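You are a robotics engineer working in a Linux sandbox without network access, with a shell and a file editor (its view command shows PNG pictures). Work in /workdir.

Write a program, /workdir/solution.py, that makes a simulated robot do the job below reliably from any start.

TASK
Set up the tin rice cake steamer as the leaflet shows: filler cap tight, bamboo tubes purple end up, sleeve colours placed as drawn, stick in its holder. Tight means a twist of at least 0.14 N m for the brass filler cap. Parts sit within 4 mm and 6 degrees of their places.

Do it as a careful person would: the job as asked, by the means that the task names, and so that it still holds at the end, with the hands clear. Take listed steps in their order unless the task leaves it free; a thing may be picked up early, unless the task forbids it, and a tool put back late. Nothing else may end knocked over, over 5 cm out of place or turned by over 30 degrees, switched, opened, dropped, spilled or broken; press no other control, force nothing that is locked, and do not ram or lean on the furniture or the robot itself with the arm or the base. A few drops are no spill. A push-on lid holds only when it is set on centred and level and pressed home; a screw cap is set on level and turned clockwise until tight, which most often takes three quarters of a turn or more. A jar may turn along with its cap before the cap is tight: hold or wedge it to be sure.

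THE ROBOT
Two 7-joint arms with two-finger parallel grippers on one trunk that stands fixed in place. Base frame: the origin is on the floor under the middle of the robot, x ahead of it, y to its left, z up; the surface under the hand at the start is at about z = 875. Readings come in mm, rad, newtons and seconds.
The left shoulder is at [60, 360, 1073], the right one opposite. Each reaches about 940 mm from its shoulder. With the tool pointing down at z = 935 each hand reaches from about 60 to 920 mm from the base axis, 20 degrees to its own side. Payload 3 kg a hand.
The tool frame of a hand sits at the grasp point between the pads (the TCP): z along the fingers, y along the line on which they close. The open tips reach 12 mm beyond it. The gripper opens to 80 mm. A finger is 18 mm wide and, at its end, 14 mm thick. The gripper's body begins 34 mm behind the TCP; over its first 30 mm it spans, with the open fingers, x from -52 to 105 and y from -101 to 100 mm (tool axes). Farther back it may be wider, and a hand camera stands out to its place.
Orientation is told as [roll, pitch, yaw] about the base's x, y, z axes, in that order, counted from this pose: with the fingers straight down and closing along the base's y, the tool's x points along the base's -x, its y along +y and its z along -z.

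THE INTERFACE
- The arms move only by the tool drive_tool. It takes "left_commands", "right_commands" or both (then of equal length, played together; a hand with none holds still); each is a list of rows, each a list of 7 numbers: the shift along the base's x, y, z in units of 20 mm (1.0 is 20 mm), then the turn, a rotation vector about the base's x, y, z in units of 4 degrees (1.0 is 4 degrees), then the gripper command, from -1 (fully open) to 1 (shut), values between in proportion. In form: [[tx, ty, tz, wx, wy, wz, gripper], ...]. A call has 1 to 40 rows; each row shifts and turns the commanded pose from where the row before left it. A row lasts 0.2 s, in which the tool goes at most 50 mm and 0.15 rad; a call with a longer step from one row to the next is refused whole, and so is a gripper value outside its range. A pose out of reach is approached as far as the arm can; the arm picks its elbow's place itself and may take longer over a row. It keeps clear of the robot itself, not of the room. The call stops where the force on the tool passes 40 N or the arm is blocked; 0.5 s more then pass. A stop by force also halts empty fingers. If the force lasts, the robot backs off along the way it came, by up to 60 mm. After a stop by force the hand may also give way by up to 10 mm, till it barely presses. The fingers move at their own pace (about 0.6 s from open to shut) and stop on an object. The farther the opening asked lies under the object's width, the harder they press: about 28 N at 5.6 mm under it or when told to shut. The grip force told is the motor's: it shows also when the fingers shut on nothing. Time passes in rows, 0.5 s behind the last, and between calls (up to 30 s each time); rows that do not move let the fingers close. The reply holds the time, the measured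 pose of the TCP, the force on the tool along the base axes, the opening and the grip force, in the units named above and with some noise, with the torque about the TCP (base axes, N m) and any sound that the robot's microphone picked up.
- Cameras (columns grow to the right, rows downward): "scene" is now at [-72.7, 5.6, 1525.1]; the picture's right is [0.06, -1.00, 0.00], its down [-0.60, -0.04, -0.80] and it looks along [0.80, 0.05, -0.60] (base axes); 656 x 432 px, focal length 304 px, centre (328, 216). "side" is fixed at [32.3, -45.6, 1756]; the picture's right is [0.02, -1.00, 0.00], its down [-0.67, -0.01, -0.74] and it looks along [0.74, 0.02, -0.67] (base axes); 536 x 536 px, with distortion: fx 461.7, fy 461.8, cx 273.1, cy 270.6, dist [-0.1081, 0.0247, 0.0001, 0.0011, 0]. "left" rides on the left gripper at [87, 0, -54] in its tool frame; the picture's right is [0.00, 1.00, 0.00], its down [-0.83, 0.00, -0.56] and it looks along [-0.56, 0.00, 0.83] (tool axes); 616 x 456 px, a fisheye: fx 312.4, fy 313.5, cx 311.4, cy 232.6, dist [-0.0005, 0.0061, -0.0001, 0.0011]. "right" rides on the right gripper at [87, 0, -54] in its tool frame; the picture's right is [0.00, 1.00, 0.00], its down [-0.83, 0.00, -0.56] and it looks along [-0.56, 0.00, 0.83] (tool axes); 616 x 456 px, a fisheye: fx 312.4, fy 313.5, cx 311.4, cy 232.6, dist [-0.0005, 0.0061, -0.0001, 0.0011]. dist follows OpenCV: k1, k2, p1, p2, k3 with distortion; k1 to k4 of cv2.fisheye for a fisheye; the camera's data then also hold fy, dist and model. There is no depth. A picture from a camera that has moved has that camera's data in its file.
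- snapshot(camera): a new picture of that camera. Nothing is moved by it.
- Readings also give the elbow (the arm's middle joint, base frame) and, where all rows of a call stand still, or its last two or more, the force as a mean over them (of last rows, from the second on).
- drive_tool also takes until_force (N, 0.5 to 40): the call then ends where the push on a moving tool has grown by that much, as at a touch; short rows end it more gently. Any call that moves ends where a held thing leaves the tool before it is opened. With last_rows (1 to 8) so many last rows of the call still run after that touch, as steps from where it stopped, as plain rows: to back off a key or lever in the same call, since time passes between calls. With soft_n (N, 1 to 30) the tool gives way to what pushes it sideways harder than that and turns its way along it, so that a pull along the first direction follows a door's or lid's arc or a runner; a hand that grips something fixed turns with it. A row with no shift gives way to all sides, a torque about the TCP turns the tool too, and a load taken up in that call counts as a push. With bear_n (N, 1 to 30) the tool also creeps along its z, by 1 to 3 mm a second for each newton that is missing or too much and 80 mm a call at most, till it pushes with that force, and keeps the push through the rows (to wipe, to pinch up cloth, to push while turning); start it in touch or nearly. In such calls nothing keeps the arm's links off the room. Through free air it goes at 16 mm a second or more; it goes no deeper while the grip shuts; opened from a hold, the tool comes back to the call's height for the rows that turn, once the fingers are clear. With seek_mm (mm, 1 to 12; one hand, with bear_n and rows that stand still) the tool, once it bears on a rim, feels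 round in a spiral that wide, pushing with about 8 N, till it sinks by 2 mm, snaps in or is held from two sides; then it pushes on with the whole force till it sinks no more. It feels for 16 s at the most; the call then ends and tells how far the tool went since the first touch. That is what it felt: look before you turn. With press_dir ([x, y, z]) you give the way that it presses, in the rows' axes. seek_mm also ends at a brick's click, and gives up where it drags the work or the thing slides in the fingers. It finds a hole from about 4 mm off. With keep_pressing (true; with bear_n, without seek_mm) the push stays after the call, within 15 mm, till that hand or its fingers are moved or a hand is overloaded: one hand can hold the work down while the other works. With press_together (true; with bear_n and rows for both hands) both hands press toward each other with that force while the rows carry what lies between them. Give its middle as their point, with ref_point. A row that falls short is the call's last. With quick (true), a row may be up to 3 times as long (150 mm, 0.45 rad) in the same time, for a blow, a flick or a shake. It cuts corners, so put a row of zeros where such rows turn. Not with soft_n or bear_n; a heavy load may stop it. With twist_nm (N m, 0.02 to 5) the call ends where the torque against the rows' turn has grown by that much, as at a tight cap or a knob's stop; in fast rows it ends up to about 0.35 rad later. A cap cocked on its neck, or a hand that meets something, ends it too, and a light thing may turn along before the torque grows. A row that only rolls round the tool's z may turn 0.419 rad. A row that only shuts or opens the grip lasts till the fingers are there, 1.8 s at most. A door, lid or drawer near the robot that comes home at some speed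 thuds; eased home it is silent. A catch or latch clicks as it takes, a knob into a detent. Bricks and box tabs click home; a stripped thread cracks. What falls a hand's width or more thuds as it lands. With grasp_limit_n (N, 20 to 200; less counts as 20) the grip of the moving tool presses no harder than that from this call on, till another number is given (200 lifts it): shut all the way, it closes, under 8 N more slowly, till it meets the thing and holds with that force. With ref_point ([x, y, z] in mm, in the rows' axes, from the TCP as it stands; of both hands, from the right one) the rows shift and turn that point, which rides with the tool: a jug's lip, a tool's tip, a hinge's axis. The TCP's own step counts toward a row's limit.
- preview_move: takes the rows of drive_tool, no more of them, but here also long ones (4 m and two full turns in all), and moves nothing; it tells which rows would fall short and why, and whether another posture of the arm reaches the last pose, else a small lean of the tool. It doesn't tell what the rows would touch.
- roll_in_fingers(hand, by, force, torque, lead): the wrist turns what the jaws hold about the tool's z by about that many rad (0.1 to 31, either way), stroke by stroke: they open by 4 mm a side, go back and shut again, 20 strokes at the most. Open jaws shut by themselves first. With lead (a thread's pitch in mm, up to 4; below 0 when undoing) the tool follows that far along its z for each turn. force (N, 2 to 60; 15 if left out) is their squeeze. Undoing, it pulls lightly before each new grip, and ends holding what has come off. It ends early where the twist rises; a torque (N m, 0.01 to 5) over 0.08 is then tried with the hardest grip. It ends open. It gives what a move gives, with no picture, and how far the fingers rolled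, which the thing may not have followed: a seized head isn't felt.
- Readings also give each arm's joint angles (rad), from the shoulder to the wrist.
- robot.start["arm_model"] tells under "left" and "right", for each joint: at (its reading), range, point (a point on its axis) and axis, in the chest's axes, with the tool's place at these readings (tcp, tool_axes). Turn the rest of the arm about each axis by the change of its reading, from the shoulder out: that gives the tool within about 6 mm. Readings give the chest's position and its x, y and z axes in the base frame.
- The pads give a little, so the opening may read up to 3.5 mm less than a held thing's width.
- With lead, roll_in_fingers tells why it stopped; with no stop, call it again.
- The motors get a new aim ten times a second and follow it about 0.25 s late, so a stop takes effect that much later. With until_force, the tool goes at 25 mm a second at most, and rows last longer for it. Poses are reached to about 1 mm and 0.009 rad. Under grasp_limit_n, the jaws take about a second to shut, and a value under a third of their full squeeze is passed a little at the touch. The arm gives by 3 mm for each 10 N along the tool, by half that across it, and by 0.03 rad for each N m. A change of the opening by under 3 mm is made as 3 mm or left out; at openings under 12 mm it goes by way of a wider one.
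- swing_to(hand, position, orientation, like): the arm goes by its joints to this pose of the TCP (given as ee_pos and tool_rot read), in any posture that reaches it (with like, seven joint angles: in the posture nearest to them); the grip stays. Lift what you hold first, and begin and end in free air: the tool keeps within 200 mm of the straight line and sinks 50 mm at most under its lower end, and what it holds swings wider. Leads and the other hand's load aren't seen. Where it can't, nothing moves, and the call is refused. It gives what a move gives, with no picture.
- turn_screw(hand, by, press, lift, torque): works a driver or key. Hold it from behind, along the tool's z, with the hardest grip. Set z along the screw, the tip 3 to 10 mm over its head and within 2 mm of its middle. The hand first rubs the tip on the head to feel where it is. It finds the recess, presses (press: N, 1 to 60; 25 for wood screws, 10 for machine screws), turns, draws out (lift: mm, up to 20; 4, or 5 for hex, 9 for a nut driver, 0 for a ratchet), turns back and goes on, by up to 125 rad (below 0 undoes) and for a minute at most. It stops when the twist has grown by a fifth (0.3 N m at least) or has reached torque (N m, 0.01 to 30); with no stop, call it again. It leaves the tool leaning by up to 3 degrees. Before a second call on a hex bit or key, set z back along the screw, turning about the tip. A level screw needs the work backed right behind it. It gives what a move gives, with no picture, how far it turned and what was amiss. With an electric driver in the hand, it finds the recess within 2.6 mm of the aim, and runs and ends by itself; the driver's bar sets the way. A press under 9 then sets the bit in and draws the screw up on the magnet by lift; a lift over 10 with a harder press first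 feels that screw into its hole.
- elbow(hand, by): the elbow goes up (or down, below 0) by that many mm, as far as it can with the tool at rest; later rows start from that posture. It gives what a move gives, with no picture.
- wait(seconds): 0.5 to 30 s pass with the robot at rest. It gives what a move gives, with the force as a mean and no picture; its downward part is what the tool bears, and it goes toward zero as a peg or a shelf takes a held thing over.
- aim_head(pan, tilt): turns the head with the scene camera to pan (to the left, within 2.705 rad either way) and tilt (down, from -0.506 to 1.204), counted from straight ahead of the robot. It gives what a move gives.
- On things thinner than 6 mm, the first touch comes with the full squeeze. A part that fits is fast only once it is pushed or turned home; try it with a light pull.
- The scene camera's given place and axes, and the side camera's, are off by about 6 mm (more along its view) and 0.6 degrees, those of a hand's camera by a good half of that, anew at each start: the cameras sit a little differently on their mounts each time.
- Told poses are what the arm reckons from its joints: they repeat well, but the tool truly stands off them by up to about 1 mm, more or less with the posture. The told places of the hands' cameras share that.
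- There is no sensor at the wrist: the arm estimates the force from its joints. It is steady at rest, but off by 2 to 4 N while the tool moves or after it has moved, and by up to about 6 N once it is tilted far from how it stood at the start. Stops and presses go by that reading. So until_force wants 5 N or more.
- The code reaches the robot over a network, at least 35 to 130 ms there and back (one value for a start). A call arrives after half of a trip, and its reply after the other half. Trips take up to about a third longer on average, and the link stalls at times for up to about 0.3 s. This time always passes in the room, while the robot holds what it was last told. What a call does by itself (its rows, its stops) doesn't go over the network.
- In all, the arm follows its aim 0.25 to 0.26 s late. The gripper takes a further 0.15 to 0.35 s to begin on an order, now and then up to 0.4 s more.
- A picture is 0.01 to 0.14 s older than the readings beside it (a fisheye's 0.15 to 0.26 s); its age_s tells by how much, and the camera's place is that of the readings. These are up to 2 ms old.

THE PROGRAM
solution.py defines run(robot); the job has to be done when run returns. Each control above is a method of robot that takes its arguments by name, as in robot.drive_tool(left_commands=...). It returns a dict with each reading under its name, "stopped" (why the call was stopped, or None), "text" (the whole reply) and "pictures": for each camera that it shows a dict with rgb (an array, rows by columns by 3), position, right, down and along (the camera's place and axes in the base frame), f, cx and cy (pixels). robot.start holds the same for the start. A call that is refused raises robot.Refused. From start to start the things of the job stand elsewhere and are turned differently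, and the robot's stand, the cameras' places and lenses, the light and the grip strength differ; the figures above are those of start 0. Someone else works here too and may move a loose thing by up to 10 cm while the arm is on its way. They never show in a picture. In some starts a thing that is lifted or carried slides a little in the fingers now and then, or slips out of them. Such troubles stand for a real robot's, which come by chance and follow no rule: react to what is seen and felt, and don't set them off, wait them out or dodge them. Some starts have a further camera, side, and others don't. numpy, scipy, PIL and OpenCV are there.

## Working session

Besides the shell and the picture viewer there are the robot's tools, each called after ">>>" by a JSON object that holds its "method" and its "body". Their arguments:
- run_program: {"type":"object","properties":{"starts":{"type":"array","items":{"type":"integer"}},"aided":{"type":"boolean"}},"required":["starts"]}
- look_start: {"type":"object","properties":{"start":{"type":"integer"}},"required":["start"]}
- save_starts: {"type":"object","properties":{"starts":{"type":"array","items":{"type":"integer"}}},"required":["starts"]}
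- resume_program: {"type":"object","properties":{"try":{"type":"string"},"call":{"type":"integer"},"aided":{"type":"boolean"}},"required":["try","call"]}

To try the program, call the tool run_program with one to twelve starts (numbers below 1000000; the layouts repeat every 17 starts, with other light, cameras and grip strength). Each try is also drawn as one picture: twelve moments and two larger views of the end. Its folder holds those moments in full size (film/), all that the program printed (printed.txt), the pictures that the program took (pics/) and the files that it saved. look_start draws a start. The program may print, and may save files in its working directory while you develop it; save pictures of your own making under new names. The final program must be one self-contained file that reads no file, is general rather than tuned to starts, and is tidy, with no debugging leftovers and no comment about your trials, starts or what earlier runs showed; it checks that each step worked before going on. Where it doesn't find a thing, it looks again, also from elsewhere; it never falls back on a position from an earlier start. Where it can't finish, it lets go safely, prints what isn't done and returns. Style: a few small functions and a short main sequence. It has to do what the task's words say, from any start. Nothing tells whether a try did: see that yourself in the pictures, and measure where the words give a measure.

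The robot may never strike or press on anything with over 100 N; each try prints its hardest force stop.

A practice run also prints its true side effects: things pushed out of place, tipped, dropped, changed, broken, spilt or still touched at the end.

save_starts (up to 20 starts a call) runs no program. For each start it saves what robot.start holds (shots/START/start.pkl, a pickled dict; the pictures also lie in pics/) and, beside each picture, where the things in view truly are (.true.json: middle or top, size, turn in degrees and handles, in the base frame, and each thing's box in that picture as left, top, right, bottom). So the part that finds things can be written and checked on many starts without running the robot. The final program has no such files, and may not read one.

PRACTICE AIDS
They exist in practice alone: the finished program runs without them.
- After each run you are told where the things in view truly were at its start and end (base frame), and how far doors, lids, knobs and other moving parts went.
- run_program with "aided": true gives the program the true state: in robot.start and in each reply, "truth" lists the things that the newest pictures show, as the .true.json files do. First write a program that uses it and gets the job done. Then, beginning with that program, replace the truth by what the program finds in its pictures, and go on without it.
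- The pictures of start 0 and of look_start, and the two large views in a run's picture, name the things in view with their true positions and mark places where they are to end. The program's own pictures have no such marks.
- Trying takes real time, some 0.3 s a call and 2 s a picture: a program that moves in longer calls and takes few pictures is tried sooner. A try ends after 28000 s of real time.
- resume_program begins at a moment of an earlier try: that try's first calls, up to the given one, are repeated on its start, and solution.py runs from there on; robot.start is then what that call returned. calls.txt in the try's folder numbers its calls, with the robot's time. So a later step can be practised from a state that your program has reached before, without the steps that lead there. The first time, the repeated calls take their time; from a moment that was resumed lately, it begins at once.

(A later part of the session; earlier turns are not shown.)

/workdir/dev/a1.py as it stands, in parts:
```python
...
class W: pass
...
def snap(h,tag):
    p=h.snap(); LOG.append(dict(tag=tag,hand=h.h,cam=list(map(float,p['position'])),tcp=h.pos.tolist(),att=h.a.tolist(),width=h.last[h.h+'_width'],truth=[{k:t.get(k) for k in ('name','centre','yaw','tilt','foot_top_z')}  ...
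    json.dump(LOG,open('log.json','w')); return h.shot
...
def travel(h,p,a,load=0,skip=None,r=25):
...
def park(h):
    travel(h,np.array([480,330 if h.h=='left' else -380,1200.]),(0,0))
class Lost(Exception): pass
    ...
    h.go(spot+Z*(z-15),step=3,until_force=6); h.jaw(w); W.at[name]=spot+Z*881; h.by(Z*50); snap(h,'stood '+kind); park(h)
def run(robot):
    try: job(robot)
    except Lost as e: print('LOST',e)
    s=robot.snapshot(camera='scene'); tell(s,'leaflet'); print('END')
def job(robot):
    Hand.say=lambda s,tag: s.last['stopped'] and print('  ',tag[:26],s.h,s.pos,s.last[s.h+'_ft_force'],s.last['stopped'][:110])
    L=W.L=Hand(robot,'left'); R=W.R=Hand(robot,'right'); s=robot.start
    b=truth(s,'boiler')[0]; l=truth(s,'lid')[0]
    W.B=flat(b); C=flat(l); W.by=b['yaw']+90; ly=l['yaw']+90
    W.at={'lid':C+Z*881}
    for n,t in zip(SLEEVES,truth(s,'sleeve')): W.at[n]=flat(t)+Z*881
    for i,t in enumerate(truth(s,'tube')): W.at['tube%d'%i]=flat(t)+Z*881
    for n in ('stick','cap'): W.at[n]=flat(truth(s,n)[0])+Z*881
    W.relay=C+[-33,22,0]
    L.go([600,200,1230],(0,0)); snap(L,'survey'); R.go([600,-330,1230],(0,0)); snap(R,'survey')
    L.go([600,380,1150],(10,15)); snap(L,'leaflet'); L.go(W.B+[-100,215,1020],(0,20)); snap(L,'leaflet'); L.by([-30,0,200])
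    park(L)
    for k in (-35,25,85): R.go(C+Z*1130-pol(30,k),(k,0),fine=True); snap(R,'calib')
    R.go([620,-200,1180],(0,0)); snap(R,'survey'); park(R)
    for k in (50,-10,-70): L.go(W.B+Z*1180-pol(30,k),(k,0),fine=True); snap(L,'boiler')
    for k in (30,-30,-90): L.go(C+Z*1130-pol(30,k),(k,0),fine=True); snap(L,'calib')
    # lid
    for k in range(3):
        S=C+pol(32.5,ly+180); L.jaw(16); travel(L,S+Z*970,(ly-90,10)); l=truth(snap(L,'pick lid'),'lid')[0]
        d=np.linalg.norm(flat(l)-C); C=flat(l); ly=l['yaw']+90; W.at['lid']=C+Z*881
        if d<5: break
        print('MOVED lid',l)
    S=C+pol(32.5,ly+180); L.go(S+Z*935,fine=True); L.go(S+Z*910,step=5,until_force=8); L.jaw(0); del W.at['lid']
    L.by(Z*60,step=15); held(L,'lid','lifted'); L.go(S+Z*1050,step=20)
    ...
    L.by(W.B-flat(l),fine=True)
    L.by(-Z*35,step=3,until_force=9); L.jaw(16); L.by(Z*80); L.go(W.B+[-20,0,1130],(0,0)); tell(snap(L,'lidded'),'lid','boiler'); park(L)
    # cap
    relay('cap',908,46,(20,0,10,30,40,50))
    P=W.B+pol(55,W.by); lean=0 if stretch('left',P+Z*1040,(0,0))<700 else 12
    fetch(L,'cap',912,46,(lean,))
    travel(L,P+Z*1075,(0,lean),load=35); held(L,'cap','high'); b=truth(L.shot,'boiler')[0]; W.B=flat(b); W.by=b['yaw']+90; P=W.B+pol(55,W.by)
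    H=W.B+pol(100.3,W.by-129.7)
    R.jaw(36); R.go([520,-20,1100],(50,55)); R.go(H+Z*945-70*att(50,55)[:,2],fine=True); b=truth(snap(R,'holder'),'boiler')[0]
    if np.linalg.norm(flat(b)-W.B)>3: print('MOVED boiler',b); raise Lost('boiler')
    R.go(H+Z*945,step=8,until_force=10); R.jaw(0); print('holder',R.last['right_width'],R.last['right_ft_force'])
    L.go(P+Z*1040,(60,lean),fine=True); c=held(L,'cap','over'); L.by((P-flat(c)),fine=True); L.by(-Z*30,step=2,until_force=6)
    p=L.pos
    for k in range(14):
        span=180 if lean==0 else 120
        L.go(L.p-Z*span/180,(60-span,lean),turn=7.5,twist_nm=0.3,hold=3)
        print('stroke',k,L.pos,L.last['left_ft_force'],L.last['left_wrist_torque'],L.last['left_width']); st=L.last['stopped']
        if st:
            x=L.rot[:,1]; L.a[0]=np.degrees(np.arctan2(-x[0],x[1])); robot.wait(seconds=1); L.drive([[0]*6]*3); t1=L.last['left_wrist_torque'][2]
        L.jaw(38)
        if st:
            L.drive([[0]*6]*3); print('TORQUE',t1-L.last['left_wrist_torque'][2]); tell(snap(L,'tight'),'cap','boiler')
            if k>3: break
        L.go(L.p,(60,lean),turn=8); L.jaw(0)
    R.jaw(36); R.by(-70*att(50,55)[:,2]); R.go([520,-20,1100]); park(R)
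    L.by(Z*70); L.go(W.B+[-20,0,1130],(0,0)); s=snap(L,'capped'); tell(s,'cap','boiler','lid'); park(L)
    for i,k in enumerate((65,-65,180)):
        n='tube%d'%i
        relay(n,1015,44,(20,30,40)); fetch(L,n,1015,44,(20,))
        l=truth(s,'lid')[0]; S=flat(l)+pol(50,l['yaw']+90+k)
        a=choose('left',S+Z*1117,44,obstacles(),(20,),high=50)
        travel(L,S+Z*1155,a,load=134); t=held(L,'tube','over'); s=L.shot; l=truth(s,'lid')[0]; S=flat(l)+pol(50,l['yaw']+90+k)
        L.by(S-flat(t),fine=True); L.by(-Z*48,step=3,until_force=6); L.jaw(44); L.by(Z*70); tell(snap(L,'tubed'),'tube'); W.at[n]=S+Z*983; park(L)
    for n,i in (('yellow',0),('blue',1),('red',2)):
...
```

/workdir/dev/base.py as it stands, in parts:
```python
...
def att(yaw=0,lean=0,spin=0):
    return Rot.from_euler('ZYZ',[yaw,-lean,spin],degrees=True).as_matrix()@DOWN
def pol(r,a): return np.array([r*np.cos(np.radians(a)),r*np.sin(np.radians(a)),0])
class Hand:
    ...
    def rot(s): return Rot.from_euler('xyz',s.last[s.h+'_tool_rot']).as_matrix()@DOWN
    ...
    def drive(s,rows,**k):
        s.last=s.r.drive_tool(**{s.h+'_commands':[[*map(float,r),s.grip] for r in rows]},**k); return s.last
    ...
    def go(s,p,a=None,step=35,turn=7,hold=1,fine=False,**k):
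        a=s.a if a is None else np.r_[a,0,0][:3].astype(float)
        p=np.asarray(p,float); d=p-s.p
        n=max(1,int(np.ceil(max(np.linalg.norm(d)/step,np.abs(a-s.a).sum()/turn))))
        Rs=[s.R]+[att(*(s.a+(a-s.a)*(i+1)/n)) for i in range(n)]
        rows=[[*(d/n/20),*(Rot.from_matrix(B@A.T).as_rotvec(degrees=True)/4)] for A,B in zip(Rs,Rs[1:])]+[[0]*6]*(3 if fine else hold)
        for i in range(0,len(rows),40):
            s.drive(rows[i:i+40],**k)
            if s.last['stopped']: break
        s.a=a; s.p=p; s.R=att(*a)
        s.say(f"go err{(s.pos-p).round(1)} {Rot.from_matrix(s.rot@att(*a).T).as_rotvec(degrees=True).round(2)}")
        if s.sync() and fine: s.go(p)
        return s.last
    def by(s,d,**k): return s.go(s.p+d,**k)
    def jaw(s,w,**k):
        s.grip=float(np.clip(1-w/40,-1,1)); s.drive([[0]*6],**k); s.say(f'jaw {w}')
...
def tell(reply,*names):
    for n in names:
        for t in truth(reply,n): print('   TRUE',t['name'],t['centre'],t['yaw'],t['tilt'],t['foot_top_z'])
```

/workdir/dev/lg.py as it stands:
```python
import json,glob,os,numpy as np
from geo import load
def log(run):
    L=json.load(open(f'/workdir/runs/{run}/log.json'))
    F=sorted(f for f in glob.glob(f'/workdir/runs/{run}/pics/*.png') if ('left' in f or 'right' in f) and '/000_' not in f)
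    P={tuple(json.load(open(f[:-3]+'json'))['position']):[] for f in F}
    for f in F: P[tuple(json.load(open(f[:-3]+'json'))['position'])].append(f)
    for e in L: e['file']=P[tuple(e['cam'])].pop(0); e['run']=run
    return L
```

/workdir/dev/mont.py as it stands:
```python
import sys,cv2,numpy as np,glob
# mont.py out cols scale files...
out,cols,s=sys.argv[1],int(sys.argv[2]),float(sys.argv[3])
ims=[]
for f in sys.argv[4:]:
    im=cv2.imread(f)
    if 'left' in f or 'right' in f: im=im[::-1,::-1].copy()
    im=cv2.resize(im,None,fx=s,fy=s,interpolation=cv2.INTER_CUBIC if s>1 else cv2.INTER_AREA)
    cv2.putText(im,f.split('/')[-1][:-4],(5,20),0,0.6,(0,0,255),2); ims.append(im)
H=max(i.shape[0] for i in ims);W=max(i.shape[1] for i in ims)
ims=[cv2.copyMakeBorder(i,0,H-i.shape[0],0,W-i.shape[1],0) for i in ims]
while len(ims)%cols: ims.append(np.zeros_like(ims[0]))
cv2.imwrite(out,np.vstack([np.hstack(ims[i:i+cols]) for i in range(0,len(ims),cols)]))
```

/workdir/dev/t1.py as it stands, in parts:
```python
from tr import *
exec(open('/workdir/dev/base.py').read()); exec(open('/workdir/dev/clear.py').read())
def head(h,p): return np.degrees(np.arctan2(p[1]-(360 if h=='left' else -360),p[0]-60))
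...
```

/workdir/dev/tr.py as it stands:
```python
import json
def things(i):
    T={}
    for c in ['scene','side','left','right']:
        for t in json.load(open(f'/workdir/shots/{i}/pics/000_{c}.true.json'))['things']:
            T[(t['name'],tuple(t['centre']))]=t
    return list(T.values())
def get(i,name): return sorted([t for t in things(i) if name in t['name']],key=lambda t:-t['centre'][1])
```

```bash
cd /workdir && dev/py - <<'E'
s=open('dev/base.py').read()
s=s.replace("""        n=max(1,int(np.ceil(max(np.linalg.norm(d)/step,np.abs(a-s.a).sum()/turn))))
        Rs=[s.R]+[att(*(s.a+(a-s.a)*(i+1)/n)) for i in range(n)]
""","""        e=Rot.from_matrix(s.R@att(*s.a).T).as_rotvec()
        n=max(1,int(np.ceil(max(np.linalg.norm(d)/step,(np.abs(a-s.a).sum()+np.degrees(np.linalg.norm(e)))/turn-0.1))))
        Rs=[Rot.from_rotvec(e*(1-i/n)).as_matrix()@att(*(s.a+(a-s.a)*i/n)) for i in range(n+1)]
""").replace("""            if s.last['stopped']: break
""","""            if 'out of reach' in s.last['text']: print('SHORT',s.h,p.round(),a,s.last['text'].split('out of reach')[1][30:170].split('\\n')[0],s.last[s.h+'_joint angles'])
            if s.last['stopped']: break
""")
open('dev/base.py','w').write(s)
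s=open('dev/a1.py').read()
s=s.replace("travel(h,np.array([480,330 if h.h=='left' else -380,1200.]),(0,0))","travel(h,np.array([560,330 if h.h=='left' else -330,1200.]),(0,0)); q=h.last[h.h+'_joint angles']\n    if abs(q[0])+abs(q[2])>1: print('POSTURE',h.h,q)")
s=s.replace("for k in (30,-30,-90): L.go(C+Z*1130-pol(30,k),(k,0),fine=True); snap(L,'calib')","for k in (30,-30,-90): L.go(C+Z*1090-pol(50,k)+[-20,20,0],(k,0),fine=True); snap(L,'calib')")
s=s.replace("R.jaw(36); R.go([520,-20,1100],(50,55)); R.go(H+Z*945-70*att(50,55)[:,2],fine=True)","R.jaw(36); pre=H+Z*945-80*att(50,45)[:,2]; R.go(pre*[1,1,0]+Z*1120,(50,45)); R.go(pre,fine=True)")
s=s.replace("R.jaw(36); R.by(-70*att(50,55)[:,2]); R.go([520,-20,1100]); park(R)","R.jaw(36); R.go(pre); R.go(pre*[1,1,0]+Z*1120); park(R)")
a=s.index("    p=L.pos\n"); b=s.index("    R.jaw(36); R.go(pre)")
s=s[:a]+"""    span=180 if lean==0 else 120
    for k in range(14):
        L.go(L.p-Z*span/180,(60-span,lean),turn=7.5,twist_nm=0.3,hold=1); st=L.last['stopped']
        if st:
            x=L.rot[:,1]; L.a[0]=(np.degrees(np.arctan2(-x[0],x[1]))+150)%360-150; L.R=L.rot
            L.go(L.p,(L.a[0]-14,lean),turn=2,hold=5); t1=L.last['left_wrist_torque'][2]
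        L.jaw(38)
        if st:
            L.drive([[0]*6]*4); t=t1-L.last['left_wrist_torque'][2]; print('TORQUE',k,round(t,2),L.last['left_grasp_force']); tell(snap(L,'tight'),'cap','boiler')
            if t>0.2: break
        L.go(L.p*[1,1,0]+Z*(1014 if k else 1018),(60,lean),turn=8); L.jaw(0)
"""+s[b:]
s=s.replace("print('  ',tag[:26],s.h,s.pos,s.last[s.h+'_ft_force'],s.last['stopped'][:110])","print('  ',s.h,s.pos,s.last[s.h+'_ft_force'],s.last['stopped'][:110].split('hand)')[-1][:60])")
s=s.replace("s=robot.snapshot(camera='scene'); tell(s,'leaflet'); print('END')","for h in (W.L,W.R): snap(h,'end')\n    print('END')")
s=s.replace("def run(robot):\n","def run(robot):\n    import sys; out=sys.stdout; sys.stdout=open('out.txt','w',buffering=1)\n").replace("    print('END')","    sys.stdout=out; print([l.strip() for l in open('out.txt') if l.split(' ')[0] in ('LOST','MOVED','EMPTY','SHORT','!!')][:6])")
open('dev/a1.py','w').write(s)
E
cat dev/base.py dev/clear.py dev/a1.py > solution.py
```

```text
(no output)
```

>>> {"method": "run_program", "body": {"starts": [14,1,2,3,4,6,7,8], "aided": true}}

```text
start 14: the program ran to its end; ended at 710 s after 435 calls; force stops 1, the hardest at 40 N; side effects: none; picture: runs/021_start14/film.png
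truly, at the start (base frame, mm): tin steamer boiler middle [761.0, 153.0, 935.0], turned -89.0 degrees; tin nozzle lid middle [732.0, -107.0, 898.0], turned -57.0 degrees; bamboo tube middle [781.0, -260.0, 956.0], turned -92.0 degrees; cloth grip sleeve middle [677.0, -292.0, 916.0], turned -92.0 degrees; bamboo tube middle [779.0, -316.0, 956.0], turned -92.0 degrees; cloth grip sleeve middle [675.0, -356.0, 916.0], turned -92.0 degrees; bamboo tube middle [777.0, -372.0, 956.0], turned -92.0 degrees; cloth grip sleeve middle [679.0, -229.0, 916.0], turned -92.0 degrees; push stick middle [773.0, -418.0, 969.0], turned -92.0 degrees; brass filler cap middle [676.0, -410.0, 897.0], turned -92.0 degrees; steamer parts tray middle [727.0, -225.0, 892.0], turned -92.0 degrees
truly, at the end (base frame, mm): tin steamer boiler middle [761.0, 152.0, 935.0], turned -90.0 degrees; tin nozzle lid middle [762.0, 152.0, 990.0], turned -89.0 degrees; bamboo tube middle [782.0, 198.0, 1058.0], turned -33.0 degrees; cloth grip sleeve middle [712.0, 152.0, 1042.0], turned -73.0 degrees; bamboo tube middle [784.0, 107.0, 1058.0], turned 8.0 degrees; cloth grip sleeve middle [785.0, 106.0, 1042.0], turned 8.0 degrees; bamboo tube middle [711.0, 152.0, 1058.0], turned 8.0 degrees; cloth grip sleeve middle [782.0, 198.0, 1042.0], turned -152.0 degrees; push stick middle [702.0, 80.0, 987.0], turned -62.0 degrees; brass filler cap middle [816.0, 152.0, 1000.0], turned -33.0 degrees; steamer leaflet middle [745.0, 521.0, 1008.0], turned -89.0 degrees; steamer parts tray middle [727.0, -225.0, 892.0], turned -92.0 degrees
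truly, parts that move: bowl cabinet left drawer slides from 0 (shut) to 328 (open) mm: 0 at the start, 0 to 0 on the way, 0 at the end; bowl cabinet right drawer slides from 0 (shut) to 328 (open) mm: 0 at the start, 0 to 0 on the way, 0 at the end; ice crusher lid turns from 0 (shut) to 110 (open) degrees: -0 at the start, -0 to -0 on the way, -0 at the end
['SHORT left [ 821.  220. 1235.] [-60.  20.   0.]  can: row 10 (row 10: the arm is stretched; short by 17.0 mm and 0.035 rad) [-0.003, 0.852, 0.447, 0.471, -0.093, 1.606, -0.778]', 'SHORT left [ 821.  220. 1235.] [-60.  20.   0.]  can: row 1 (row 1: the arm is stretched; short by 17.0 mm and 0.017 rad) [0.003, 0.867, 0.445, 0.442, -0.096, 1.62, -0.78]', 'SHORT left [ 821.  220. 1235.] [-60.  20.   0.]  can: row 1 (row 1: the arm is stretched; short by 15.0 mm and 0.017 rad) [0.0, 0.867, 0.445, 0.443, -0.094, 1.618, -0.782]', 'SHORT left [ 564.  128. 1152.] [-20.  21.   0.]  can: row 5 (row 5: the arm would meet the other arm; short by 20.0 mm and 0.052 rad) [-0.126, -0.264, 0.435, 2.166, 0.124, 0.951, -0.009]']

start 1: the program ran to its end; ended at 737 s after 466 calls; force stops 1, the hardest at 40 N; side effects: none; picture: runs/021_start1/film.png
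truly, at the start (base frame, mm): tin steamer boiler middle [737.0, 242.0, 935.0], turned -86.0 degrees; tin nozzle lid middle [742.0, -6.0, 898.0], turned -54.0 degrees; bamboo tube middle [801.0, -156.0, 956.0], turned -89.0 degrees; cloth grip sleeve middle [698.0, -195.0, 916.0], turned -89.0 degrees; bamboo tube middle [802.0, -212.0, 956.0], turned -89.0 degrees; cloth grip sleeve middle [700.0, -259.0, 916.0], turned -89.0 degrees; bamboo tube middle [803.0, -268.0, 956.0], turned -89.0 degrees; cloth grip sleeve middle [697.0, -131.0, 916.0], turned -89.0 degrees; push stick middle [802.0, -314.0, 969.0], turned -89.0 degrees; brass filler cap middle [704.0, -312.0, 897.0], turned -89.0 degrees; ice block middle [911.0, 188.0, 896.0], turned -180.0 degrees; ice block middle [935.0, 140.0, 896.0], turned -180.0 degrees; ice tub middle [935.0, 165.0, 890.0], turned -180.0 degrees; ice block middle [959.0, 188.0, 896.0], turned -180.0 degrees
truly, at the end (base frame, mm): tin steamer boiler middle [736.0, 241.0, 935.0], turned -86.0 degrees; tin nozzle lid middle [736.0, 241.0, 990.0], turned -88.0 degrees; bamboo tube middle [756.0, 287.0, 1058.0], turned 42.0 degrees; cloth grip sleeve middle [687.0, 238.0, 1042.0], turned -69.0 degrees; bamboo tube middle [759.0, 196.0, 1058.0], turned 32.0 degrees; cloth grip sleeve middle [759.0, 197.0, 1042.0], turned -58.0 degrees; bamboo tube middle [687.0, 238.0, 1058.0], turned 22.0 degrees; cloth grip sleeve middle [756.0, 286.0, 1042.0], turned -140.0 degrees; push stick middle [680.0, 163.0, 986.0], turned -48.0 degrees; brass filler cap middle [791.0, 245.0, 1000.0], turned 172.0 degrees; steamer leaflet middle [727.0, 605.0, 1008.0], turned -91.0 degrees; steamer parts tray middle [745.0, -124.0, 892.0], turned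 -89.0 degrees
truly, parts that move: bowl cabinet left drawer slides from 0 (shut) to 328 (open) mm: 0 at the start, 0 to 0 on the way, 0 at the end; baking cabinet right drawer slides from 0 (shut) to 328 (open) mm: 0 at the start, 0 to 0 on the way, 0 at the end; bowl cabinet right drawer slides from 0 (shut) to 328 (open) mm: 0 at the start, 0 to 0 on the way, 0 at the end; ice crusher lid turns from 0 (shut) to 110 (open) degrees: -0 at the start, -0 to -0 on the way, -0 at the end
['SHORT left [ 709.   16. 1200.] [-50.   0.   0.]  can: row 10 (row 10: the arm is stretched; short by 10.0 mm and 0.017 rad) [0.4, 0.819, 0.237, 0.506, -0.171, 1.824, -0.337]', 'SHORT right [ 801. -156. 1200.] [-50.  20.   0.]  can: row 10 (row 10: the arm is stretched; short by 5.0 mm and 0.017 rad) [0.386, 0.894, -0.099, 0.431, -0.243, 1.679, 1.147]', "MOVED yellow [709.  16. 881.] [692. -55. 881.] {'name': 'cloth grip sleeve', 'centre': [692.0, -55.0, 916.0], 'size': [41.0, 41.0, 70.0], 'yaw': -111.0, 'tilt': 0, 'foot_top_z': [881.0, 951.0]}", 'SHORT left [ 544.  213. 1152.] [-20.  21.   0.]  can: row 5 (row 5: the arm would meet the other arm; short by 5.0 mm and 0.017 rad) [-0.339, -0.396, 0.518, 2.274, 0.291, 0.941, -0.248]', '!! clock: 726.4']

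start 2: the program ran to its end; ended at 299 s after 170 calls; force stops 0; side effects: none; picture: runs/021_start2/film.png
truly, at the start (base frame, mm): tin steamer boiler middle [662.0, 239.0, 935.0], turned -90.0 degrees; tin nozzle lid middle [688.0, -7.0, 898.0], turned -53.0 degrees; bamboo tube middle [748.0, -157.0, 956.0], turned -88.0 degrees; cloth grip sleeve middle [647.0, -196.0, 916.0], turned -88.0 degrees; bamboo tube middle [750.0, -213.0, 956.0], turned -88.0 degrees; cloth grip sleeve middle [649.0, -260.0, 916.0], turned -88.0 degrees; bamboo tube middle [752.0, -269.0, 956.0], turned -88.0 degrees; cloth grip sleeve middle [644.0, -132.0, 916.0], turned -88.0 degrees; push stick middle [752.0, -315.0, 969.0], turned -88.0 degrees; brass filler cap middle [653.0, -314.0, 897.0], turned -88.0 degrees; ice block middle [861.0, 188.0, 896.0], turned -180.0 degrees; steamer parts tray middle [692.0, -125.0, 892.0], turned -88.0 degrees; ice block middle [885.0, 140.0, 896.0], turned -180.0 degrees; ice tub middle [885.0, 165.0, 890.0], turned -180.0 degrees; ice block middle [909.0, 188.0, 896.0], turned -180.0 degrees
truly, at the end (base frame, mm): tin steamer boiler middle [663.0, 238.0, 935.0], turned -91.0 degrees; tin nozzle lid middle [663.0, 238.0, 990.0], turned -91.0 degrees; bamboo tube middle [654.0, 14.0, 956.0], turned -11.0 degrees; cloth grip sleeve middle [647.0, -196.0, 916.0], turned -88.0 degrees; bamboo tube middle [750.0, -213.0, 956.0], turned -88.0 degrees; cloth grip sleeve middle [649.0, -260.0, 916.0], turned -88.0 degrees; bamboo tube middle [752.0, -269.0, 956.0], turned -88.0 degrees; cloth grip sleeve middle [644.0, -132.0, 916.0], turned -88.0 degrees; push stick middle [753.0, -315.0, 968.0], turned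 -88.0 degrees; brass filler cap middle [718.0, 236.0, 1000.0], turned -26.0 degrees; steamer parts tray middle [692.0, -125.0, 892.0], turned -88.0 degrees; garlic clove middle [890.0, -10.0, 882.0], turned -90.0 degrees; garlic clove middle [890.0, -50.0, 882.0], turned -50.0 degrees; ice block middle [885.0, 140.0, 896.0], turned -180.0 degrees; garlic clove middle [890.0, -90.0, 882.0], turned -10.0 degrees; ice block middle [861.0, 188.0, 896.0], turned -180.0 degrees
truly, parts that move: bowl cabinet left drawer slides from 0 (shut) to 328 (open) mm: 0 at the start, 0 to 0 on the way, 0 at the end; bowl cabinet right drawer slides from 0 (shut) to 328 (open) mm: 0 at the start, 0 to 0 on the way, 0 at the end
['LOST tube']

start 3: the program ran to its end; ended at 657 s after 420 calls; force stops 1, the hardest at 40 N; side effects: none; picture: runs/021_start3/film.png
truly, at the start (base frame, mm): tin steamer boiler middle [738.0, 192.0, 935.0], turned -85.0 degrees; tin nozzle lid middle [740.0, -62.0, 898.0], turned -55.0 degrees; bamboo tube middle [795.0, -213.0, 956.0], turned -90.0 degrees; cloth grip sleeve middle [692.0, -249.0, 916.0], turned -90.0 degrees; bamboo tube middle [795.0, -269.0, 956.0], turned -90.0 degrees; cloth grip sleeve middle [692.0, -313.0, 916.0], turned -90.0 degrees; bamboo tube middle [795.0, -325.0, 956.0], turned -90.0 degrees; cloth grip sleeve middle [692.0, -185.0, 916.0], turned -90.0 degrees; push stick middle [793.0, -372.0, 969.0], turned -90.0 degrees; brass filler cap middle [695.0, -367.0, 897.0], turned -90.0 degrees; steamer parts tray middle [740.0, -180.0, 892.0], turned -90.0 degrees; drinking glass middle [910.0, -235.0, 918.0], turned 180.0 degrees
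truly, at the end (base frame, mm): tin steamer boiler middle [738.0, 191.0, 935.0], turned -85.0 degrees; tin nozzle lid middle [738.0, 191.0, 990.0], turned -84.0 degrees; bamboo tube middle [755.0, 238.0, 1058.0], turned 40.0 degrees; cloth grip sleeve middle [687.0, 186.0, 1042.0], turned -70.0 degrees; bamboo tube middle [764.0, 148.0, 1058.0], turned 30.0 degrees; cloth grip sleeve middle [764.0, 148.0, 1042.0], turned 20.0 degrees; bamboo tube middle [688.0, 186.0, 1058.0], turned 10.0 degrees; cloth grip sleeve middle [754.0, 239.0, 1042.0], turned -149.0 degrees; push stick middle [685.0, 112.0, 987.0], turned -50.0 degrees; brass filler cap middle [793.0, 196.0, 1000.0], turned -20.0 degrees; steamer leaflet middle [744.0, 567.0, 1008.0], turned -92.0 degrees; steamer parts tray middle [740.0, -180.0, 892.0], turned -90.0 degrees
truly, parts that move: bowl cabinet left drawer slides from 0 (shut) to 328 (open) mm: 0 at the start, 0 to 0 on the way, 0 at the end; bowl cabinet right drawer slides from 0 (shut) to 328 (open) mm: 0 at the start, 0 to 0 on the way, 0 at the end; ice crusher lid turns from 0 (shut) to 110 (open) degrees: -0 at the start, -0 to -0 on the way, -0 at the end
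['SHORT left [ 707.  -40. 1200.] [-40.   0.   0.]  can: row 11 (row 11: the arm is stretched; short by 12.0 mm and 0.017 rad) [0.438, 0.827, 0.251, 0.49, -0.19, 1.836, -0.059]', 'SHORT left [ 547.  163. 1152.] [-20.  21.   0.]  can: row 6 (row 6: the arm would meet the other arm; short by 28.0 mm and 0.087 rad) [-0.056, -0.321, 0.36, 2.257, 0.152, 0.881, -0.073]']

start 4: the program ran to its end; ended at 68 s after 49 calls; force stops 0; side effects: none; picture: runs/021_start4/film.png
truly, at the start (base frame, mm): tin steamer boiler middle [670.0, 188.0, 935.0], turned -84.0 degrees; tin nozzle lid middle [688.0, -63.0, 898.0], turned -58.0 degrees; bamboo tube middle [736.0, -217.0, 956.0], turned -93.0 degrees; cloth grip sleeve middle [631.0, -248.0, 916.0], turned -93.0 degrees; bamboo tube middle [733.0, -273.0, 956.0], turned -93.0 degrees; cloth grip sleeve middle [628.0, -312.0, 916.0], turned -93.0 degrees; bamboo tube middle [730.0, -329.0, 956.0], turned -93.0 degrees; cloth grip sleeve middle [634.0, -184.0, 916.0], turned -93.0 degrees; push stick middle [726.0, -375.0, 969.0], turned -93.0 degrees; brass filler cap middle [628.0, -366.0, 897.0], turned -93.0 degrees
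truly, at the end (base frame, mm): tin steamer boiler middle [670.0, 188.0, 935.0], turned -84.0 degrees; tin nozzle lid middle [688.0, -61.0, 898.0], turned -58.0 degrees; bamboo tube middle [736.0, -217.0, 956.0], turned -93.0 degrees; cloth grip sleeve middle [631.0, -248.0, 916.0], turned -93.0 degrees; bamboo tube middle [733.0, -273.0, 956.0], turned -93.0 degrees; cloth grip sleeve middle [628.0, -312.0, 916.0], turned -93.0 degrees; bamboo tube middle [730.0, -328.0, 956.0], turned -93.0 degrees; cloth grip sleeve middle [634.0, -184.0, 916.0], turned -93.0 degrees; push stick middle [728.0, -374.0, 968.0], turned -93.0 degrees; brass filler cap middle [628.0, -366.0, 897.0], turned -93.0 degrees; steamer parts tray middle [682.0, -181.0, 892.0], turned -93.0 degrees; garlic clove middle [890.0, -100.0, 882.0], turned -50.0 degrees; garlic clove middle [890.0, -60.0, 882.0], turned -90.0 degrees; garlic clove middle [890.0, -140.0, 882.0], turned -10.0 degrees; drinking glass middle [860.0, -235.0, 918.0], turned 180.0 degrees; ice block middle [885.0, 90.0, 896.0], turned 180.0 degrees
truly, parts that move: bowl cabinet left drawer slides from 0 (shut) to 328 (open) mm: 0 at the start, 0 to 0 on the way, 0 at the end; bowl cabinet right drawer slides from 0 (shut) to 328 (open) mm: 0 at the start, 0 to 0 on the way, 0 at the end
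['LOST lid']

start 6: the program ran to its end; ended at 99 s after 70 calls; force stops 0; side effects: none; picture: runs/021_start6/film.png
truly, at the start (base frame, mm): tin steamer boiler middle [657.0, 251.0, 935.0], turned -91.0 degrees; tin nozzle lid middle [698.0, -5.0, 898.0], turned -59.0 degrees; bamboo tube middle [743.0, -159.0, 956.0], turned -94.0 degrees; cloth grip sleeve middle [637.0, -188.0, 916.0], turned -94.0 degrees; bamboo tube middle [739.0, -215.0, 956.0], turned -94.0 degrees; cloth grip sleeve middle [633.0, -252.0, 916.0], turned -94.0 degrees; bamboo tube middle [735.0, -271.0, 956.0], turned -94.0 degrees; cloth grip sleeve middle [642.0, -124.0, 916.0], turned -94.0 degrees; push stick middle [730.0, -317.0, 969.0], turned -94.0 degrees; brass filler cap middle [632.0, -306.0, 897.0], turned -94.0 degrees; steamer parts tray middle [690.0, -122.0, 892.0], turned -94.0 degrees
truly, at the end (base frame, mm): tin steamer boiler middle [657.0, 251.0, 935.0], turned -91.0 degrees; tin nozzle lid middle [658.0, 251.0, 990.0], turned -91.0 degrees; bamboo tube middle [743.0, -159.0, 956.0], turned -94.0 degrees; cloth grip sleeve middle [637.0, -188.0, 916.0], turned -94.0 degrees; bamboo tube middle [739.0, -215.0, 956.0], turned -94.0 degrees; cloth grip sleeve middle [662.0, -255.0, 916.0], turned -94.0 degrees; bamboo tube middle [735.0, -271.0, 956.0], turned -94.0 degrees; cloth grip sleeve middle [642.0, -124.0, 916.0], turned -94.0 degrees; push stick middle [732.0, -317.0, 968.0], turned -94.0 degrees; brass filler cap middle [631.0, -305.0, 897.0], turned -95.0 degrees; steamer parts tray middle [690.0, -122.0, 892.0], turned -94.0 degrees; drinking glass middle [860.0, -185.0, 918.0], turned 180.0 degrees; calamansi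 middle [849.0, -458.0, 889.0], turned -101.0 degrees; calamansi middle [851.0, -499.0, 888.0], turned 180.0 degrees; calamansi middle [892.0, -457.0, 888.0], turned -59.0 degrees; calamansi middle [888.0, -500.0, 888.0], turned -140.0 degrees
truly, parts that move: bowl cabinet left drawer slides from 0 (shut) to 328 (open) mm: 0 at the start, 0 to 0 on the way, 0 at the end; baking cabinet right drawer slides from 0 (shut) to 328 (open) mm: 0 at the start, 0 to 0 on the way, 0 at the end; bowl cabinet right drawer slides from 0 (shut) to 328 (open) mm: 0 at the start, 0 to 0 on the way, 0 at the end
['LOST cap']

start 7: the program ran to its end; ended at 681 s after 423 calls; force stops 3, the hardest at 57 N; side effects: bumbong stick on the floor; picture: runs/021_start7/film.png
truly, at the start (base frame, mm): tin steamer boiler middle [686.0, 253.0, 935.0], turned -96.0 degrees; tin nozzle lid middle [683.0, -9.0, 898.0], turned -57.0 degrees; bamboo tube middle [733.0, -161.0, 956.0], turned -92.0 degrees; cloth grip sleeve middle [629.0, -194.0, 916.0], turned -92.0 degrees; bamboo tube middle [732.0, -217.0, 956.0], turned -92.0 degrees; cloth grip sleeve middle [627.0, -258.0, 916.0], turned -92.0 degrees; bamboo tube middle [730.0, -273.0, 956.0], turned -92.0 degrees; cloth grip sleeve middle [631.0, -130.0, 916.0], turned -92.0 degrees; push stick middle [727.0, -319.0, 969.0], turned -92.0 degrees; brass filler cap middle [629.0, -312.0, 897.0], turned -92.0 degrees; steamer parts tray middle [679.0, -126.0, 892.0], turned -92.0 degrees
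truly, at the end (base frame, mm): tin steamer boiler middle [687.0, 252.0, 935.0], turned -98.0 degrees; tin nozzle lid middle [687.0, 252.0, 990.0], turned -96.0 degrees; bamboo tube middle [713.0, 295.0, 1058.0], turned -21.0 degrees; cloth grip sleeve middle [638.0, 257.0, 1042.0], turned -61.0 degrees; bamboo tube middle [704.0, 204.0, 1058.0], turned 18.0 degrees; cloth grip sleeve middle [704.0, 204.0, 1042.0], turned 77.0 degrees; bamboo tube middle [638.0, 257.0, 1058.0], turned 28.0 degrees; cloth grip sleeve middle [714.0, 296.0, 1042.0], turned 168.0 degrees; push stick middle [355.0, 103.0, 6.0], turned -73.0 degrees; brass filler cap middle [742.0, 245.0, 1000.0], turned -33.0 degrees; steamer parts tray middle [679.0, -126.0, 892.0], turned -92.0 degrees; steamer leaflet middle [676.0, 608.0, 1008.0], turned -87.0 degrees; drinking glass middle [860.0, -185.0, 918.0], turned -180.0 degrees; calamansi middle [849.0, -457.0, 889.0], turned -101.0 degrees; melamine bowl middle [885.0, 325.0, 903.0], turned -180.0 degrees
truly, parts that move: bowl cabinet left drawer slides from 0 (shut) to 328 (open) mm: 0 at the start, 0 to 0 on the way, 0 at the end; bowl cabinet right drawer slides from 0 (shut) to 328 (open) mm: 0 at the start, 0 to 0 on the way, 0 at the end; ice crusher lid turns from 0 (shut) to 110 (open) degrees: -0 at the start, -0 to -0 on the way, -0 at the end
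['SHORT left [ 755.  279. 1235.] [-110.   20.    0.]  can: row 12 (row 12: the arm is stretched; short by 15.0 mm and 0.07 rad) [-0.105, 0.796, 0.382, 0.492, 0.093, 1.929, -1.634]', 'SHORT left [ 755.  279. 1235.] [-110.   20.    0.]  can: row 1 (row 1: the arm is stretched; short by 13.0 mm and 0.07 rad) [-0.101, 0.808, 0.384, 0.471, 0.087, 1.939, -1.641]', 'SHORT left [ 755.  279. 1235.] [-110.   20.    0.]  can: row 1 (row 1: the arm is stretched; short by 12.0 mm and 0.07 rad) [-0.126, 0.791, 0.429, 0.513, 0.049, 1.923, -1.648]', '!! clock: 669.9']

start 8: the program ran to its end; ended at 144 s after 95 calls; force stops 0; side effects: none; picture: runs/021_start8/film.png
truly, at the start (base frame, mm): tin steamer boiler middle [688.0, 307.0, 935.0], turned -89.0 degrees; tin nozzle lid middle [679.0, 39.0, 898.0], turned -54.0 degrees; bamboo tube middle [738.0, -111.0, 956.0], turned -89.0 degrees; cloth grip sleeve middle [636.0, -149.0, 916.0], turned -89.0 degrees; bamboo tube middle [739.0, -167.0, 956.0], turned -89.0 degrees; cloth grip sleeve middle [637.0, -213.0, 916.0], turned -89.0 degrees; bamboo tube middle [740.0, -223.0, 956.0], turned -89.0 degrees; cloth grip sleeve middle [634.0, -85.0, 916.0], turned -89.0 degrees; push stick middle [740.0, -269.0, 969.0], turned -89.0 degrees; brass filler cap middle [641.0, -267.0, 897.0], turned -89.0 degrees; ice block middle [861.0, 238.0, 896.0], turned 180.0 degrees; steamer parts tray middle [682.0, -79.0, 892.0], turned -89.0 degrees; ice block middle [885.0, 190.0, 896.0], turned 180.0 degrees
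truly, at the end (base frame, mm): tin steamer boiler middle [688.0, 307.0, 935.0], turned -89.0 degrees; tin nozzle lid middle [688.0, 307.0, 990.0], turned -88.0 degrees; bamboo tube middle [738.0, -111.0, 956.0], turned -89.0 degrees; cloth grip sleeve middle [636.0, -149.0, 916.0], turned -89.0 degrees; bamboo tube middle [739.0, -167.0, 956.0], turned -89.0 degrees; cloth grip sleeve middle [637.0, -213.0, 916.0], turned -89.0 degrees; bamboo tube middle [740.0, -223.0, 956.0], turned -89.0 degrees; cloth grip sleeve middle [634.0, -85.0, 916.0], turned -89.0 degrees; push stick middle [741.0, -269.0, 968.0], turned -89.0 degrees; brass filler cap middle [652.0, 68.0, 897.0], turned -113.0 degrees; ice block middle [861.0, 238.0, 896.0], turned 180.0 degrees; melamine bowl middle [885.0, 375.0, 903.0], turned 180.0 degrees; ice block middle [909.0, 238.0, 896.0], turned 180.0 degrees; ice tub middle [885.0, 215.0, 890.0], turned 180.0 degrees; ice block middle [885.0, 190.0, 896.0], turned 180.0 degrees; saucer middle [885.0, 535.0, 884.0], turned 180.0 degrees
truly, parts that move: bowl cabinet left drawer slides from 0 (shut) to 328 (open) mm: 0 at the start, 0 to 0 on the way, 0 at the end; baking cabinet right drawer slides from 0 (shut) to 328 (open) mm: 0 at the start, 0 to 0 on the way, 0 at the end; bowl cabinet right drawer slides from 0 (shut) to 328 (open) mm: 0 at the start, 0 to 0 on the way, 0 at the end
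['LOST cap']
```

```bash
cd /workdir && for s in 2 4 6 8; do echo == $s; grep -v choose runs/021_start$s/out.txt | cut -c1-150 | grep -E "HELD|LOST|TORQUE|holder|left \[|right \[" | tail -14; done
```

```text
== 2
   right [655.1  14.5 908.6] [1.4, 0.7, -0.6] : the force on the tool changed by as much as was asked; the
HELD cap lifted left w 30.4 d [  0.4   0.  -15.7] (0, 272)
HELD cap high left w 30.4 d [ -0.4   0.3 -15.9] (0, 275)
holder 16.7 [1.9, 0.2, -0.3]
HELD cap over left w 30.4 d [ -0.2  -0.  -16.5] (0, 275)
   left [ 716.9  238.5 1022. ] [0.1, -0.1, 4.0] : the force on the tool changed by as much as was asked; the
   left [ 717.4  238.2 1013.9] [-0.4, 0.5, 1.4] : the torque grew by the amount asked; the commanded pose is
TORQUE 5 0.41 0.2
HELD tube lifted right w 29.3 d [ -0.2   0.3 -58.9] (0, 322)
HELD tube relay right w 29.3 d [  0.1   0.9 -59.7] (0, 322)
   right [ 654.7   14.4 1015.3] [1.5, 0.5, 0.9] : the force on the tool changed by as much as was asked; the
   left [ 654.2   15.2 1060.4] [-0.6, -1.6, -1.9] : the held thing left the tool; the commanded pose is now th
HELD tube lifted left w 0.0 d [   0.4   -1.1 -104.4] (0, 19)
LOST tube
== 4
   left [660.3 -79.5 970.6] [-0.6, 1.5, 0.4] : the held thing left the tool; the commanded pose is now th
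HELD lid lifted left w 0.0 d [ -1.   33.3 -72.6] (0, 0)
LOST lid
== 6
HELD lid lifted left w 7.2 d [  0.5  33.8 -12.5] (0, 0)
HELD lid near left w 6.5 d [  1.6  34.2 -12. ] (5, 0)
HELD lid over left w 6.5 d [  1.8  34.3 -12.3] (5, 0)
   left [ 623.6  253.  1004.6] [0.2, -1.6, -2.2] : the force on the tool changed by as much as was asked; the
   right [ 631.8 -305.4  951.6] [0.1, -0.5, -1.8] : the held thing left the tool; the commanded pose is now th
HELD cap lifted right w 0.0 d [ -0.1   0.9 -54.6] (0, 205)
LOST cap
== 8
HELD lid lifted left w 6.8 d [  0.6  34.2 -12.9] (3, 0)
HELD lid near left w 6.5 d [  1.   33.1 -11.9] (4, 0)
HELD lid over left w 6.5 d [  1.1  34.1 -12.2] (5, 0)
   left [ 654.3  307.6 1006.3] [2.0, 1.0, -2.6] : the force on the tool changed by as much as was asked; the
HELD cap lifted right w 31.0 d [  1.   -0.3 -10.1] (0, 211)
HELD cap relay right w 31.0 d [  0.3   0.  -10.7] (0, 211)
   right [646.6  60.6 907.4] [0.3, -1.9, 3.6] : the force on the tool changed by as much as was asked; the
   left [647.2  61.8 957.6] [0.4, 0.8, 0.0] : the held thing left the tool; the commanded pose is now th
HELD cap lifted left w 10.4 d [  1.1   7.8 -60.6] (0, 277)
HELD cap high left w 0.0 d [ -91.2 -239.9 -177.6] (0, 247)
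LOST cap
```

```bash
cd /workdir && for s in 14 1 3 7; do echo == $s; grep -E "TORQUE|holder|POSTURE" runs/021_start$s/out.txt | cut -c1-100; grep HELD runs/021_start$s/out.txt | awk '{print}' | cut -c6-80 | grep -E "lid|stick|cap" ; done; tail -22 runs/021_start7/out.txt | cut -c1-200
```

```text
== 14
holder 16.8 [-2.9, -0.7, 0.5]
TORQUE 7 0.0 0.0
TORQUE 8 0.22 0.1
lid lifted left w 6.9 d [  0.5  32.8 -12.4] (1, 0)
lid near left w 6.9 d [  1.5  33.1 -12.2] (2, 1)
lid over left w 6.6 d [  1.2  33.3 -12.6] (3, 1)
cap lifted right w 31.0 d [  0.5   0.1 -10.2] (0, 208)
cap relay right w 31.0 d [ -0.    0.4 -10.1] (0, 208)
cap lifted left w 30.7 d [  1.2  -0.5 -14.2] (0, 268)
cap high left w 30.7 d [  0.5  -0.5 -14.4] (0, 268)
cap over left w 30.7 d [  0.4  -0.  -14.3] (0, 268)
stick lifted right w 15.2 d [  0.3   0.2 -71.4] (0, 268)
stick over right w 15.2 d [  0.5   0.3 -72.1] (0, 268)
== 1
holder 17.0 [-1.1, 1.1, 1.0]
TORQUE 7 0.18 0.0
TORQUE 8 0.14 0.0
TORQUE 9 0.17 0.1
TORQUE 10 0.18 0.0
TORQUE 11 0.09 0.0
TORQUE 12 0.26 0.0
POSTURE left [-0.503, -0.22, 0.504, 1.95, 0.119, 1.389, -0.037]
lid lifted left w 6.5 d [  2.6  33.7 -12.6] (5, 358)
lid near left w 6.2 d [  3.1  34.1 -11.8] (7, 359)
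lid over left w 6.2 d [  3.2  33.8 -12.8] (7, 359)
cap lifted right w 31.2 d [ -0.2   0.1 -10.2] (0, 211)
cap relay right w 31.2 d [ -0.9  -0.  -10.7] (0, 212)
cap lifted left w 30.5 d [ -1.3   0.3 -15. ] (0, 292)
cap high left w 30.5 d [ -0.8   0.4 -14.2] (1, 292)
cap over left w 30.5 d [ -0.2  -0.1 -14.7] (1, 292)
stick lifted right w 15.2 d [ -0.8   0.4 -72.2] (0, 271)
stick over right w 15.2 d [ -0.5   0.  -71.6] (0, 272)
== 3
holder 17.0 [-0.4, -1.6, 2.2]
TORQUE 5 0.43 0.0
POSTURE right [-0.506, -0.222, 0.504, 1.95, 0.115, 1.395, -0.033]
lid lifted left w 6.5 d [  1.3  34.3 -12.7] (5, 0)
lid near left w 6.2 d [  1.5  33.7 -12.2] (5, 0)
lid over left w 6.2 d [  1.4  33.8 -13. ] (6, 0)
cap lifted right w 30.8 d [ -0.4  -0.1 -11.3] (0, 210)
cap relay right w 30.8 d [ -0.8   0.1 -11.3] (0, 210)
cap lifted left w 30.5 d [ -0.7   0.1 -14.3] (0, 280)
cap high left w 30.5 d [ -0.3  -0.4 -14.7] (0, 280)
cap over left w 30.5 d [ -0.4  -0.3 -14.8] (0, 280)
stick lifted right w 15.1 d [  0.1   0.6 -71.6] (0, 270)
stick over right w 15.1 d [ -0.5   0.7 -70.6] (0, 270)
== 7
holder 16.6 [-0.5, -1.2, 0.3]
TORQUE 5 0.4 0.0
POSTURE right [-0.602, -0.243, 0.592, 1.958, 0.131, 1.384, -0.052]
lid lifted left w 6.8 d [ -0.9  33.9 -12.8] (0, 2)
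lid near left w 6.8 d [ -0.5  33.5 -12.7] (1, 2)
lid over left w 6.8 d [ -0.6  33.8 -12.3] (1, 2)
cap lifted right w 31.0 d [ -0.    0.2 -10.4] (0, 208)
cap relay right w 31.0 d [  0.    0.2 -10.4] (0, 208)
cap lifted left w 30.6 d [ -0.1   0.3 -15.1] (0, 268)
cap high left w 30.6 d [ -0.6  -0.6 -15.6] (0, 268)
cap over left w 30.6 d [ -0.2  -0.  -15.1] (0, 268)
stick lifted right w 15.1 d [  1.5   0.  -71.3] (0, 268)
stick over right w 15.1 d [  0.9   0.6 -72. ] (0, 268)
HELD red over left w 39.6 d [  1.1   0.2 -33.4] (0, 308)
   TRUE cloth grip sleeve [714.0, 296.0, 1042.0] 168.0 0 [1007.0, 1077.0]
   TRUE cloth grip sleeve [638.0, 257.0, 1042.0] -61.0 0 [1007.0, 1077.0]
   TRUE cloth grip sleeve [704.0, 204.0, 1042.0] 77.0 0 [1007.0, 1077.0]
choose right [ 727. -319. 1040.] (0, 28) 139.7 505.0 536.0
HELD stick lifted right w 15.1 d [  1.5   0.  -71.3] (0, 268)
choose right [ 617.07878974  185.74260801 1058.        ] (40, 28) 27.2 618.0 640.0
HELD stick over right w 15.1 d [  0.9   0.6 -72. ] (0, 268)
   left [ 521.1  286.7 1184.2] [0.9, 1.1, 4.0] : the force on the tool passed its limit at 57 N (the readin
   right [ 614.6  184.6 1124.8] [-2.1, -0.2, -0.6] : the force on the tool changed by as much as was asked (han
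   right [ 601.6  167.6 1138.6] [-1.6, -3.7, 0.3] : the force on the tool passed its limit at 40 N (the readin
   TRUE push stick [355.0, 103.0, 6.0] -73.0 88 [-7.0, 20.0]
   right [ 603.7  165.7 1172.2] [-1.3, -2.0, -1.2] : the force on the tool passed its limit at 40 N (the readin
!! clock: 669.9
left_ee_pos: [535.1, 309.6, 1208.7]
left_tool_rot: [-0.178, -0.152, -0.072]
left_ft_force: [-0.1, 0.0, -0.8]
left_wrist_torque: [-0.16, -0.08, 0.02]
left_width: 49.7
left_grasp_force: 0.0
left_joint angles: [-0.339, -0.374, 0.319, 2.128, 0.325, 1.251, -0.201]
left_elbow: [29.2, 321.0, 1
```

```bash
cd /workdir
grep -A3 -E "TORQUE" runs/021_start1/out.txt | grep -E "TORQUE|cap" | cut -c1-100; grep -A3 -E "TORQUE" runs/021_start14/out.txt | grep -E "TORQUE|cap" | cut -c1-100; grep -h "cap over" -A2 runs/021_start{1,14,3,7,2}/out.txt | cut -c1-100; dev/py - <<'E'
from lg import *
import subprocess
F=[]
for r in ('021_start1','021_start7'):
    F+=[e['file'] for e in log(r) if 'lid' in e['tag']][:4]
F+=[e['file'] for e in log('021_start1') if e['tag'] in('held cap high','held cap over','tight','holder')][:4]
subprocess.run(['dev/py','dev/mont.py','tmp/a.png','4','0.8']+F)
E
```

```text
TORQUE 7 0.18 0.0
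   TRUE brass filler cap [791.0, 245.0, 1000.0] 172.0 0 [984.0, 1016.0]
TORQUE 8 0.14 0.0
   TRUE brass filler cap [791.0, 245.0, 1000.0] 172.0 0 [984.0, 1016.0]
TORQUE 9 0.17 0.1
   TRUE brass filler cap [791.0, 245.0, 1000.0] 172.0 0 [984.0, 1016.0]
TORQUE 10 0.18 0.0
   TRUE brass filler cap [791.0, 245.0, 1000.0] 172.0 0 [984.0, 1016.0]
TORQUE 11 0.09 0.0
   TRUE brass filler cap [791.0, 245.0, 1000.0] 172.0 0 [984.0, 1016.0]
TORQUE 12 0.26 0.0
   TRUE brass filler cap [791.0, 245.0, 1000.0] 172.0 0 [984.0, 1016.0]
   TRUE brass filler cap [791.0, 245.0, 1000.0] 172.0 0 [984.0, 1016.0]
TORQUE 7 0.0 0.0
   TRUE brass filler cap [816.0, 153.0, 1000.0] 71.0 0 [984.0, 1016.0]
TORQUE 8 0.22 0.1
   TRUE brass filler cap [816.0, 152.0, 1000.0] -33.0 0 [984.0, 1016.0]
   TRUE brass filler cap [816.0, 152.0, 1000.0] -33.0 0 [984.0, 1016.0]
HELD cap over left w 30.5 d [ -0.2  -0.1 -14.7] (1, 292)
   left [ 792.7  246.2 1037.3] [-0.6, 0.0, 3.3] : the force on the tool changed by as much as was as
   left [ 791.6  246.  1014.6] [2.0, 0.3, 1.2] : the torque grew by the amount asked; the commanded 
--
HELD cap over left w 30.7 d [  0.4  -0.  -14.3] (0, 268)
   left [ 816.1  153.6 1019.8] [0.1, 1.1, 0.8] : the force on the tool changed by as much as was ask
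   left [ 816.2  154.2 1014.5] [0.1, 0.2, 0.2] : the torque grew by the amount asked; the commanded 
--
HELD cap over left w 30.5 d [ -0.4  -0.3 -14.8] (0, 280)
   left [ 793.3  196.9 1020.5] [-0.8, -0.3, 1.1] : the force on the tool changed by as much as was a
   left [ 792.6  196.4 1014.2] [-1.0, 0.8, 1.7] : the torque grew by the amount asked; the commanded
--
HELD cap over left w 30.6 d [ -0.2  -0.  -15.1] (0, 268)
   left [ 741.   247.5 1020.7] [1.1, 0.0, 1.0] : the force on the tool changed by as much as was ask
   left [ 740.8  246.9 1013.1] [-0.3, -0.8, -0.6] : the torque grew by the amount asked; the command
--
HELD cap over left w 30.4 d [ -0.2  -0.  -16.5] (0, 275)
   left [ 716.9  238.5 1022. ] [0.1, -0.1, 4.0] : the force on the tool changed by as much as was as
   left [ 717.4  238.2 1013.9] [-0.4, 0.5, 1.4] : the torque grew by the amount asked; the commanded
```

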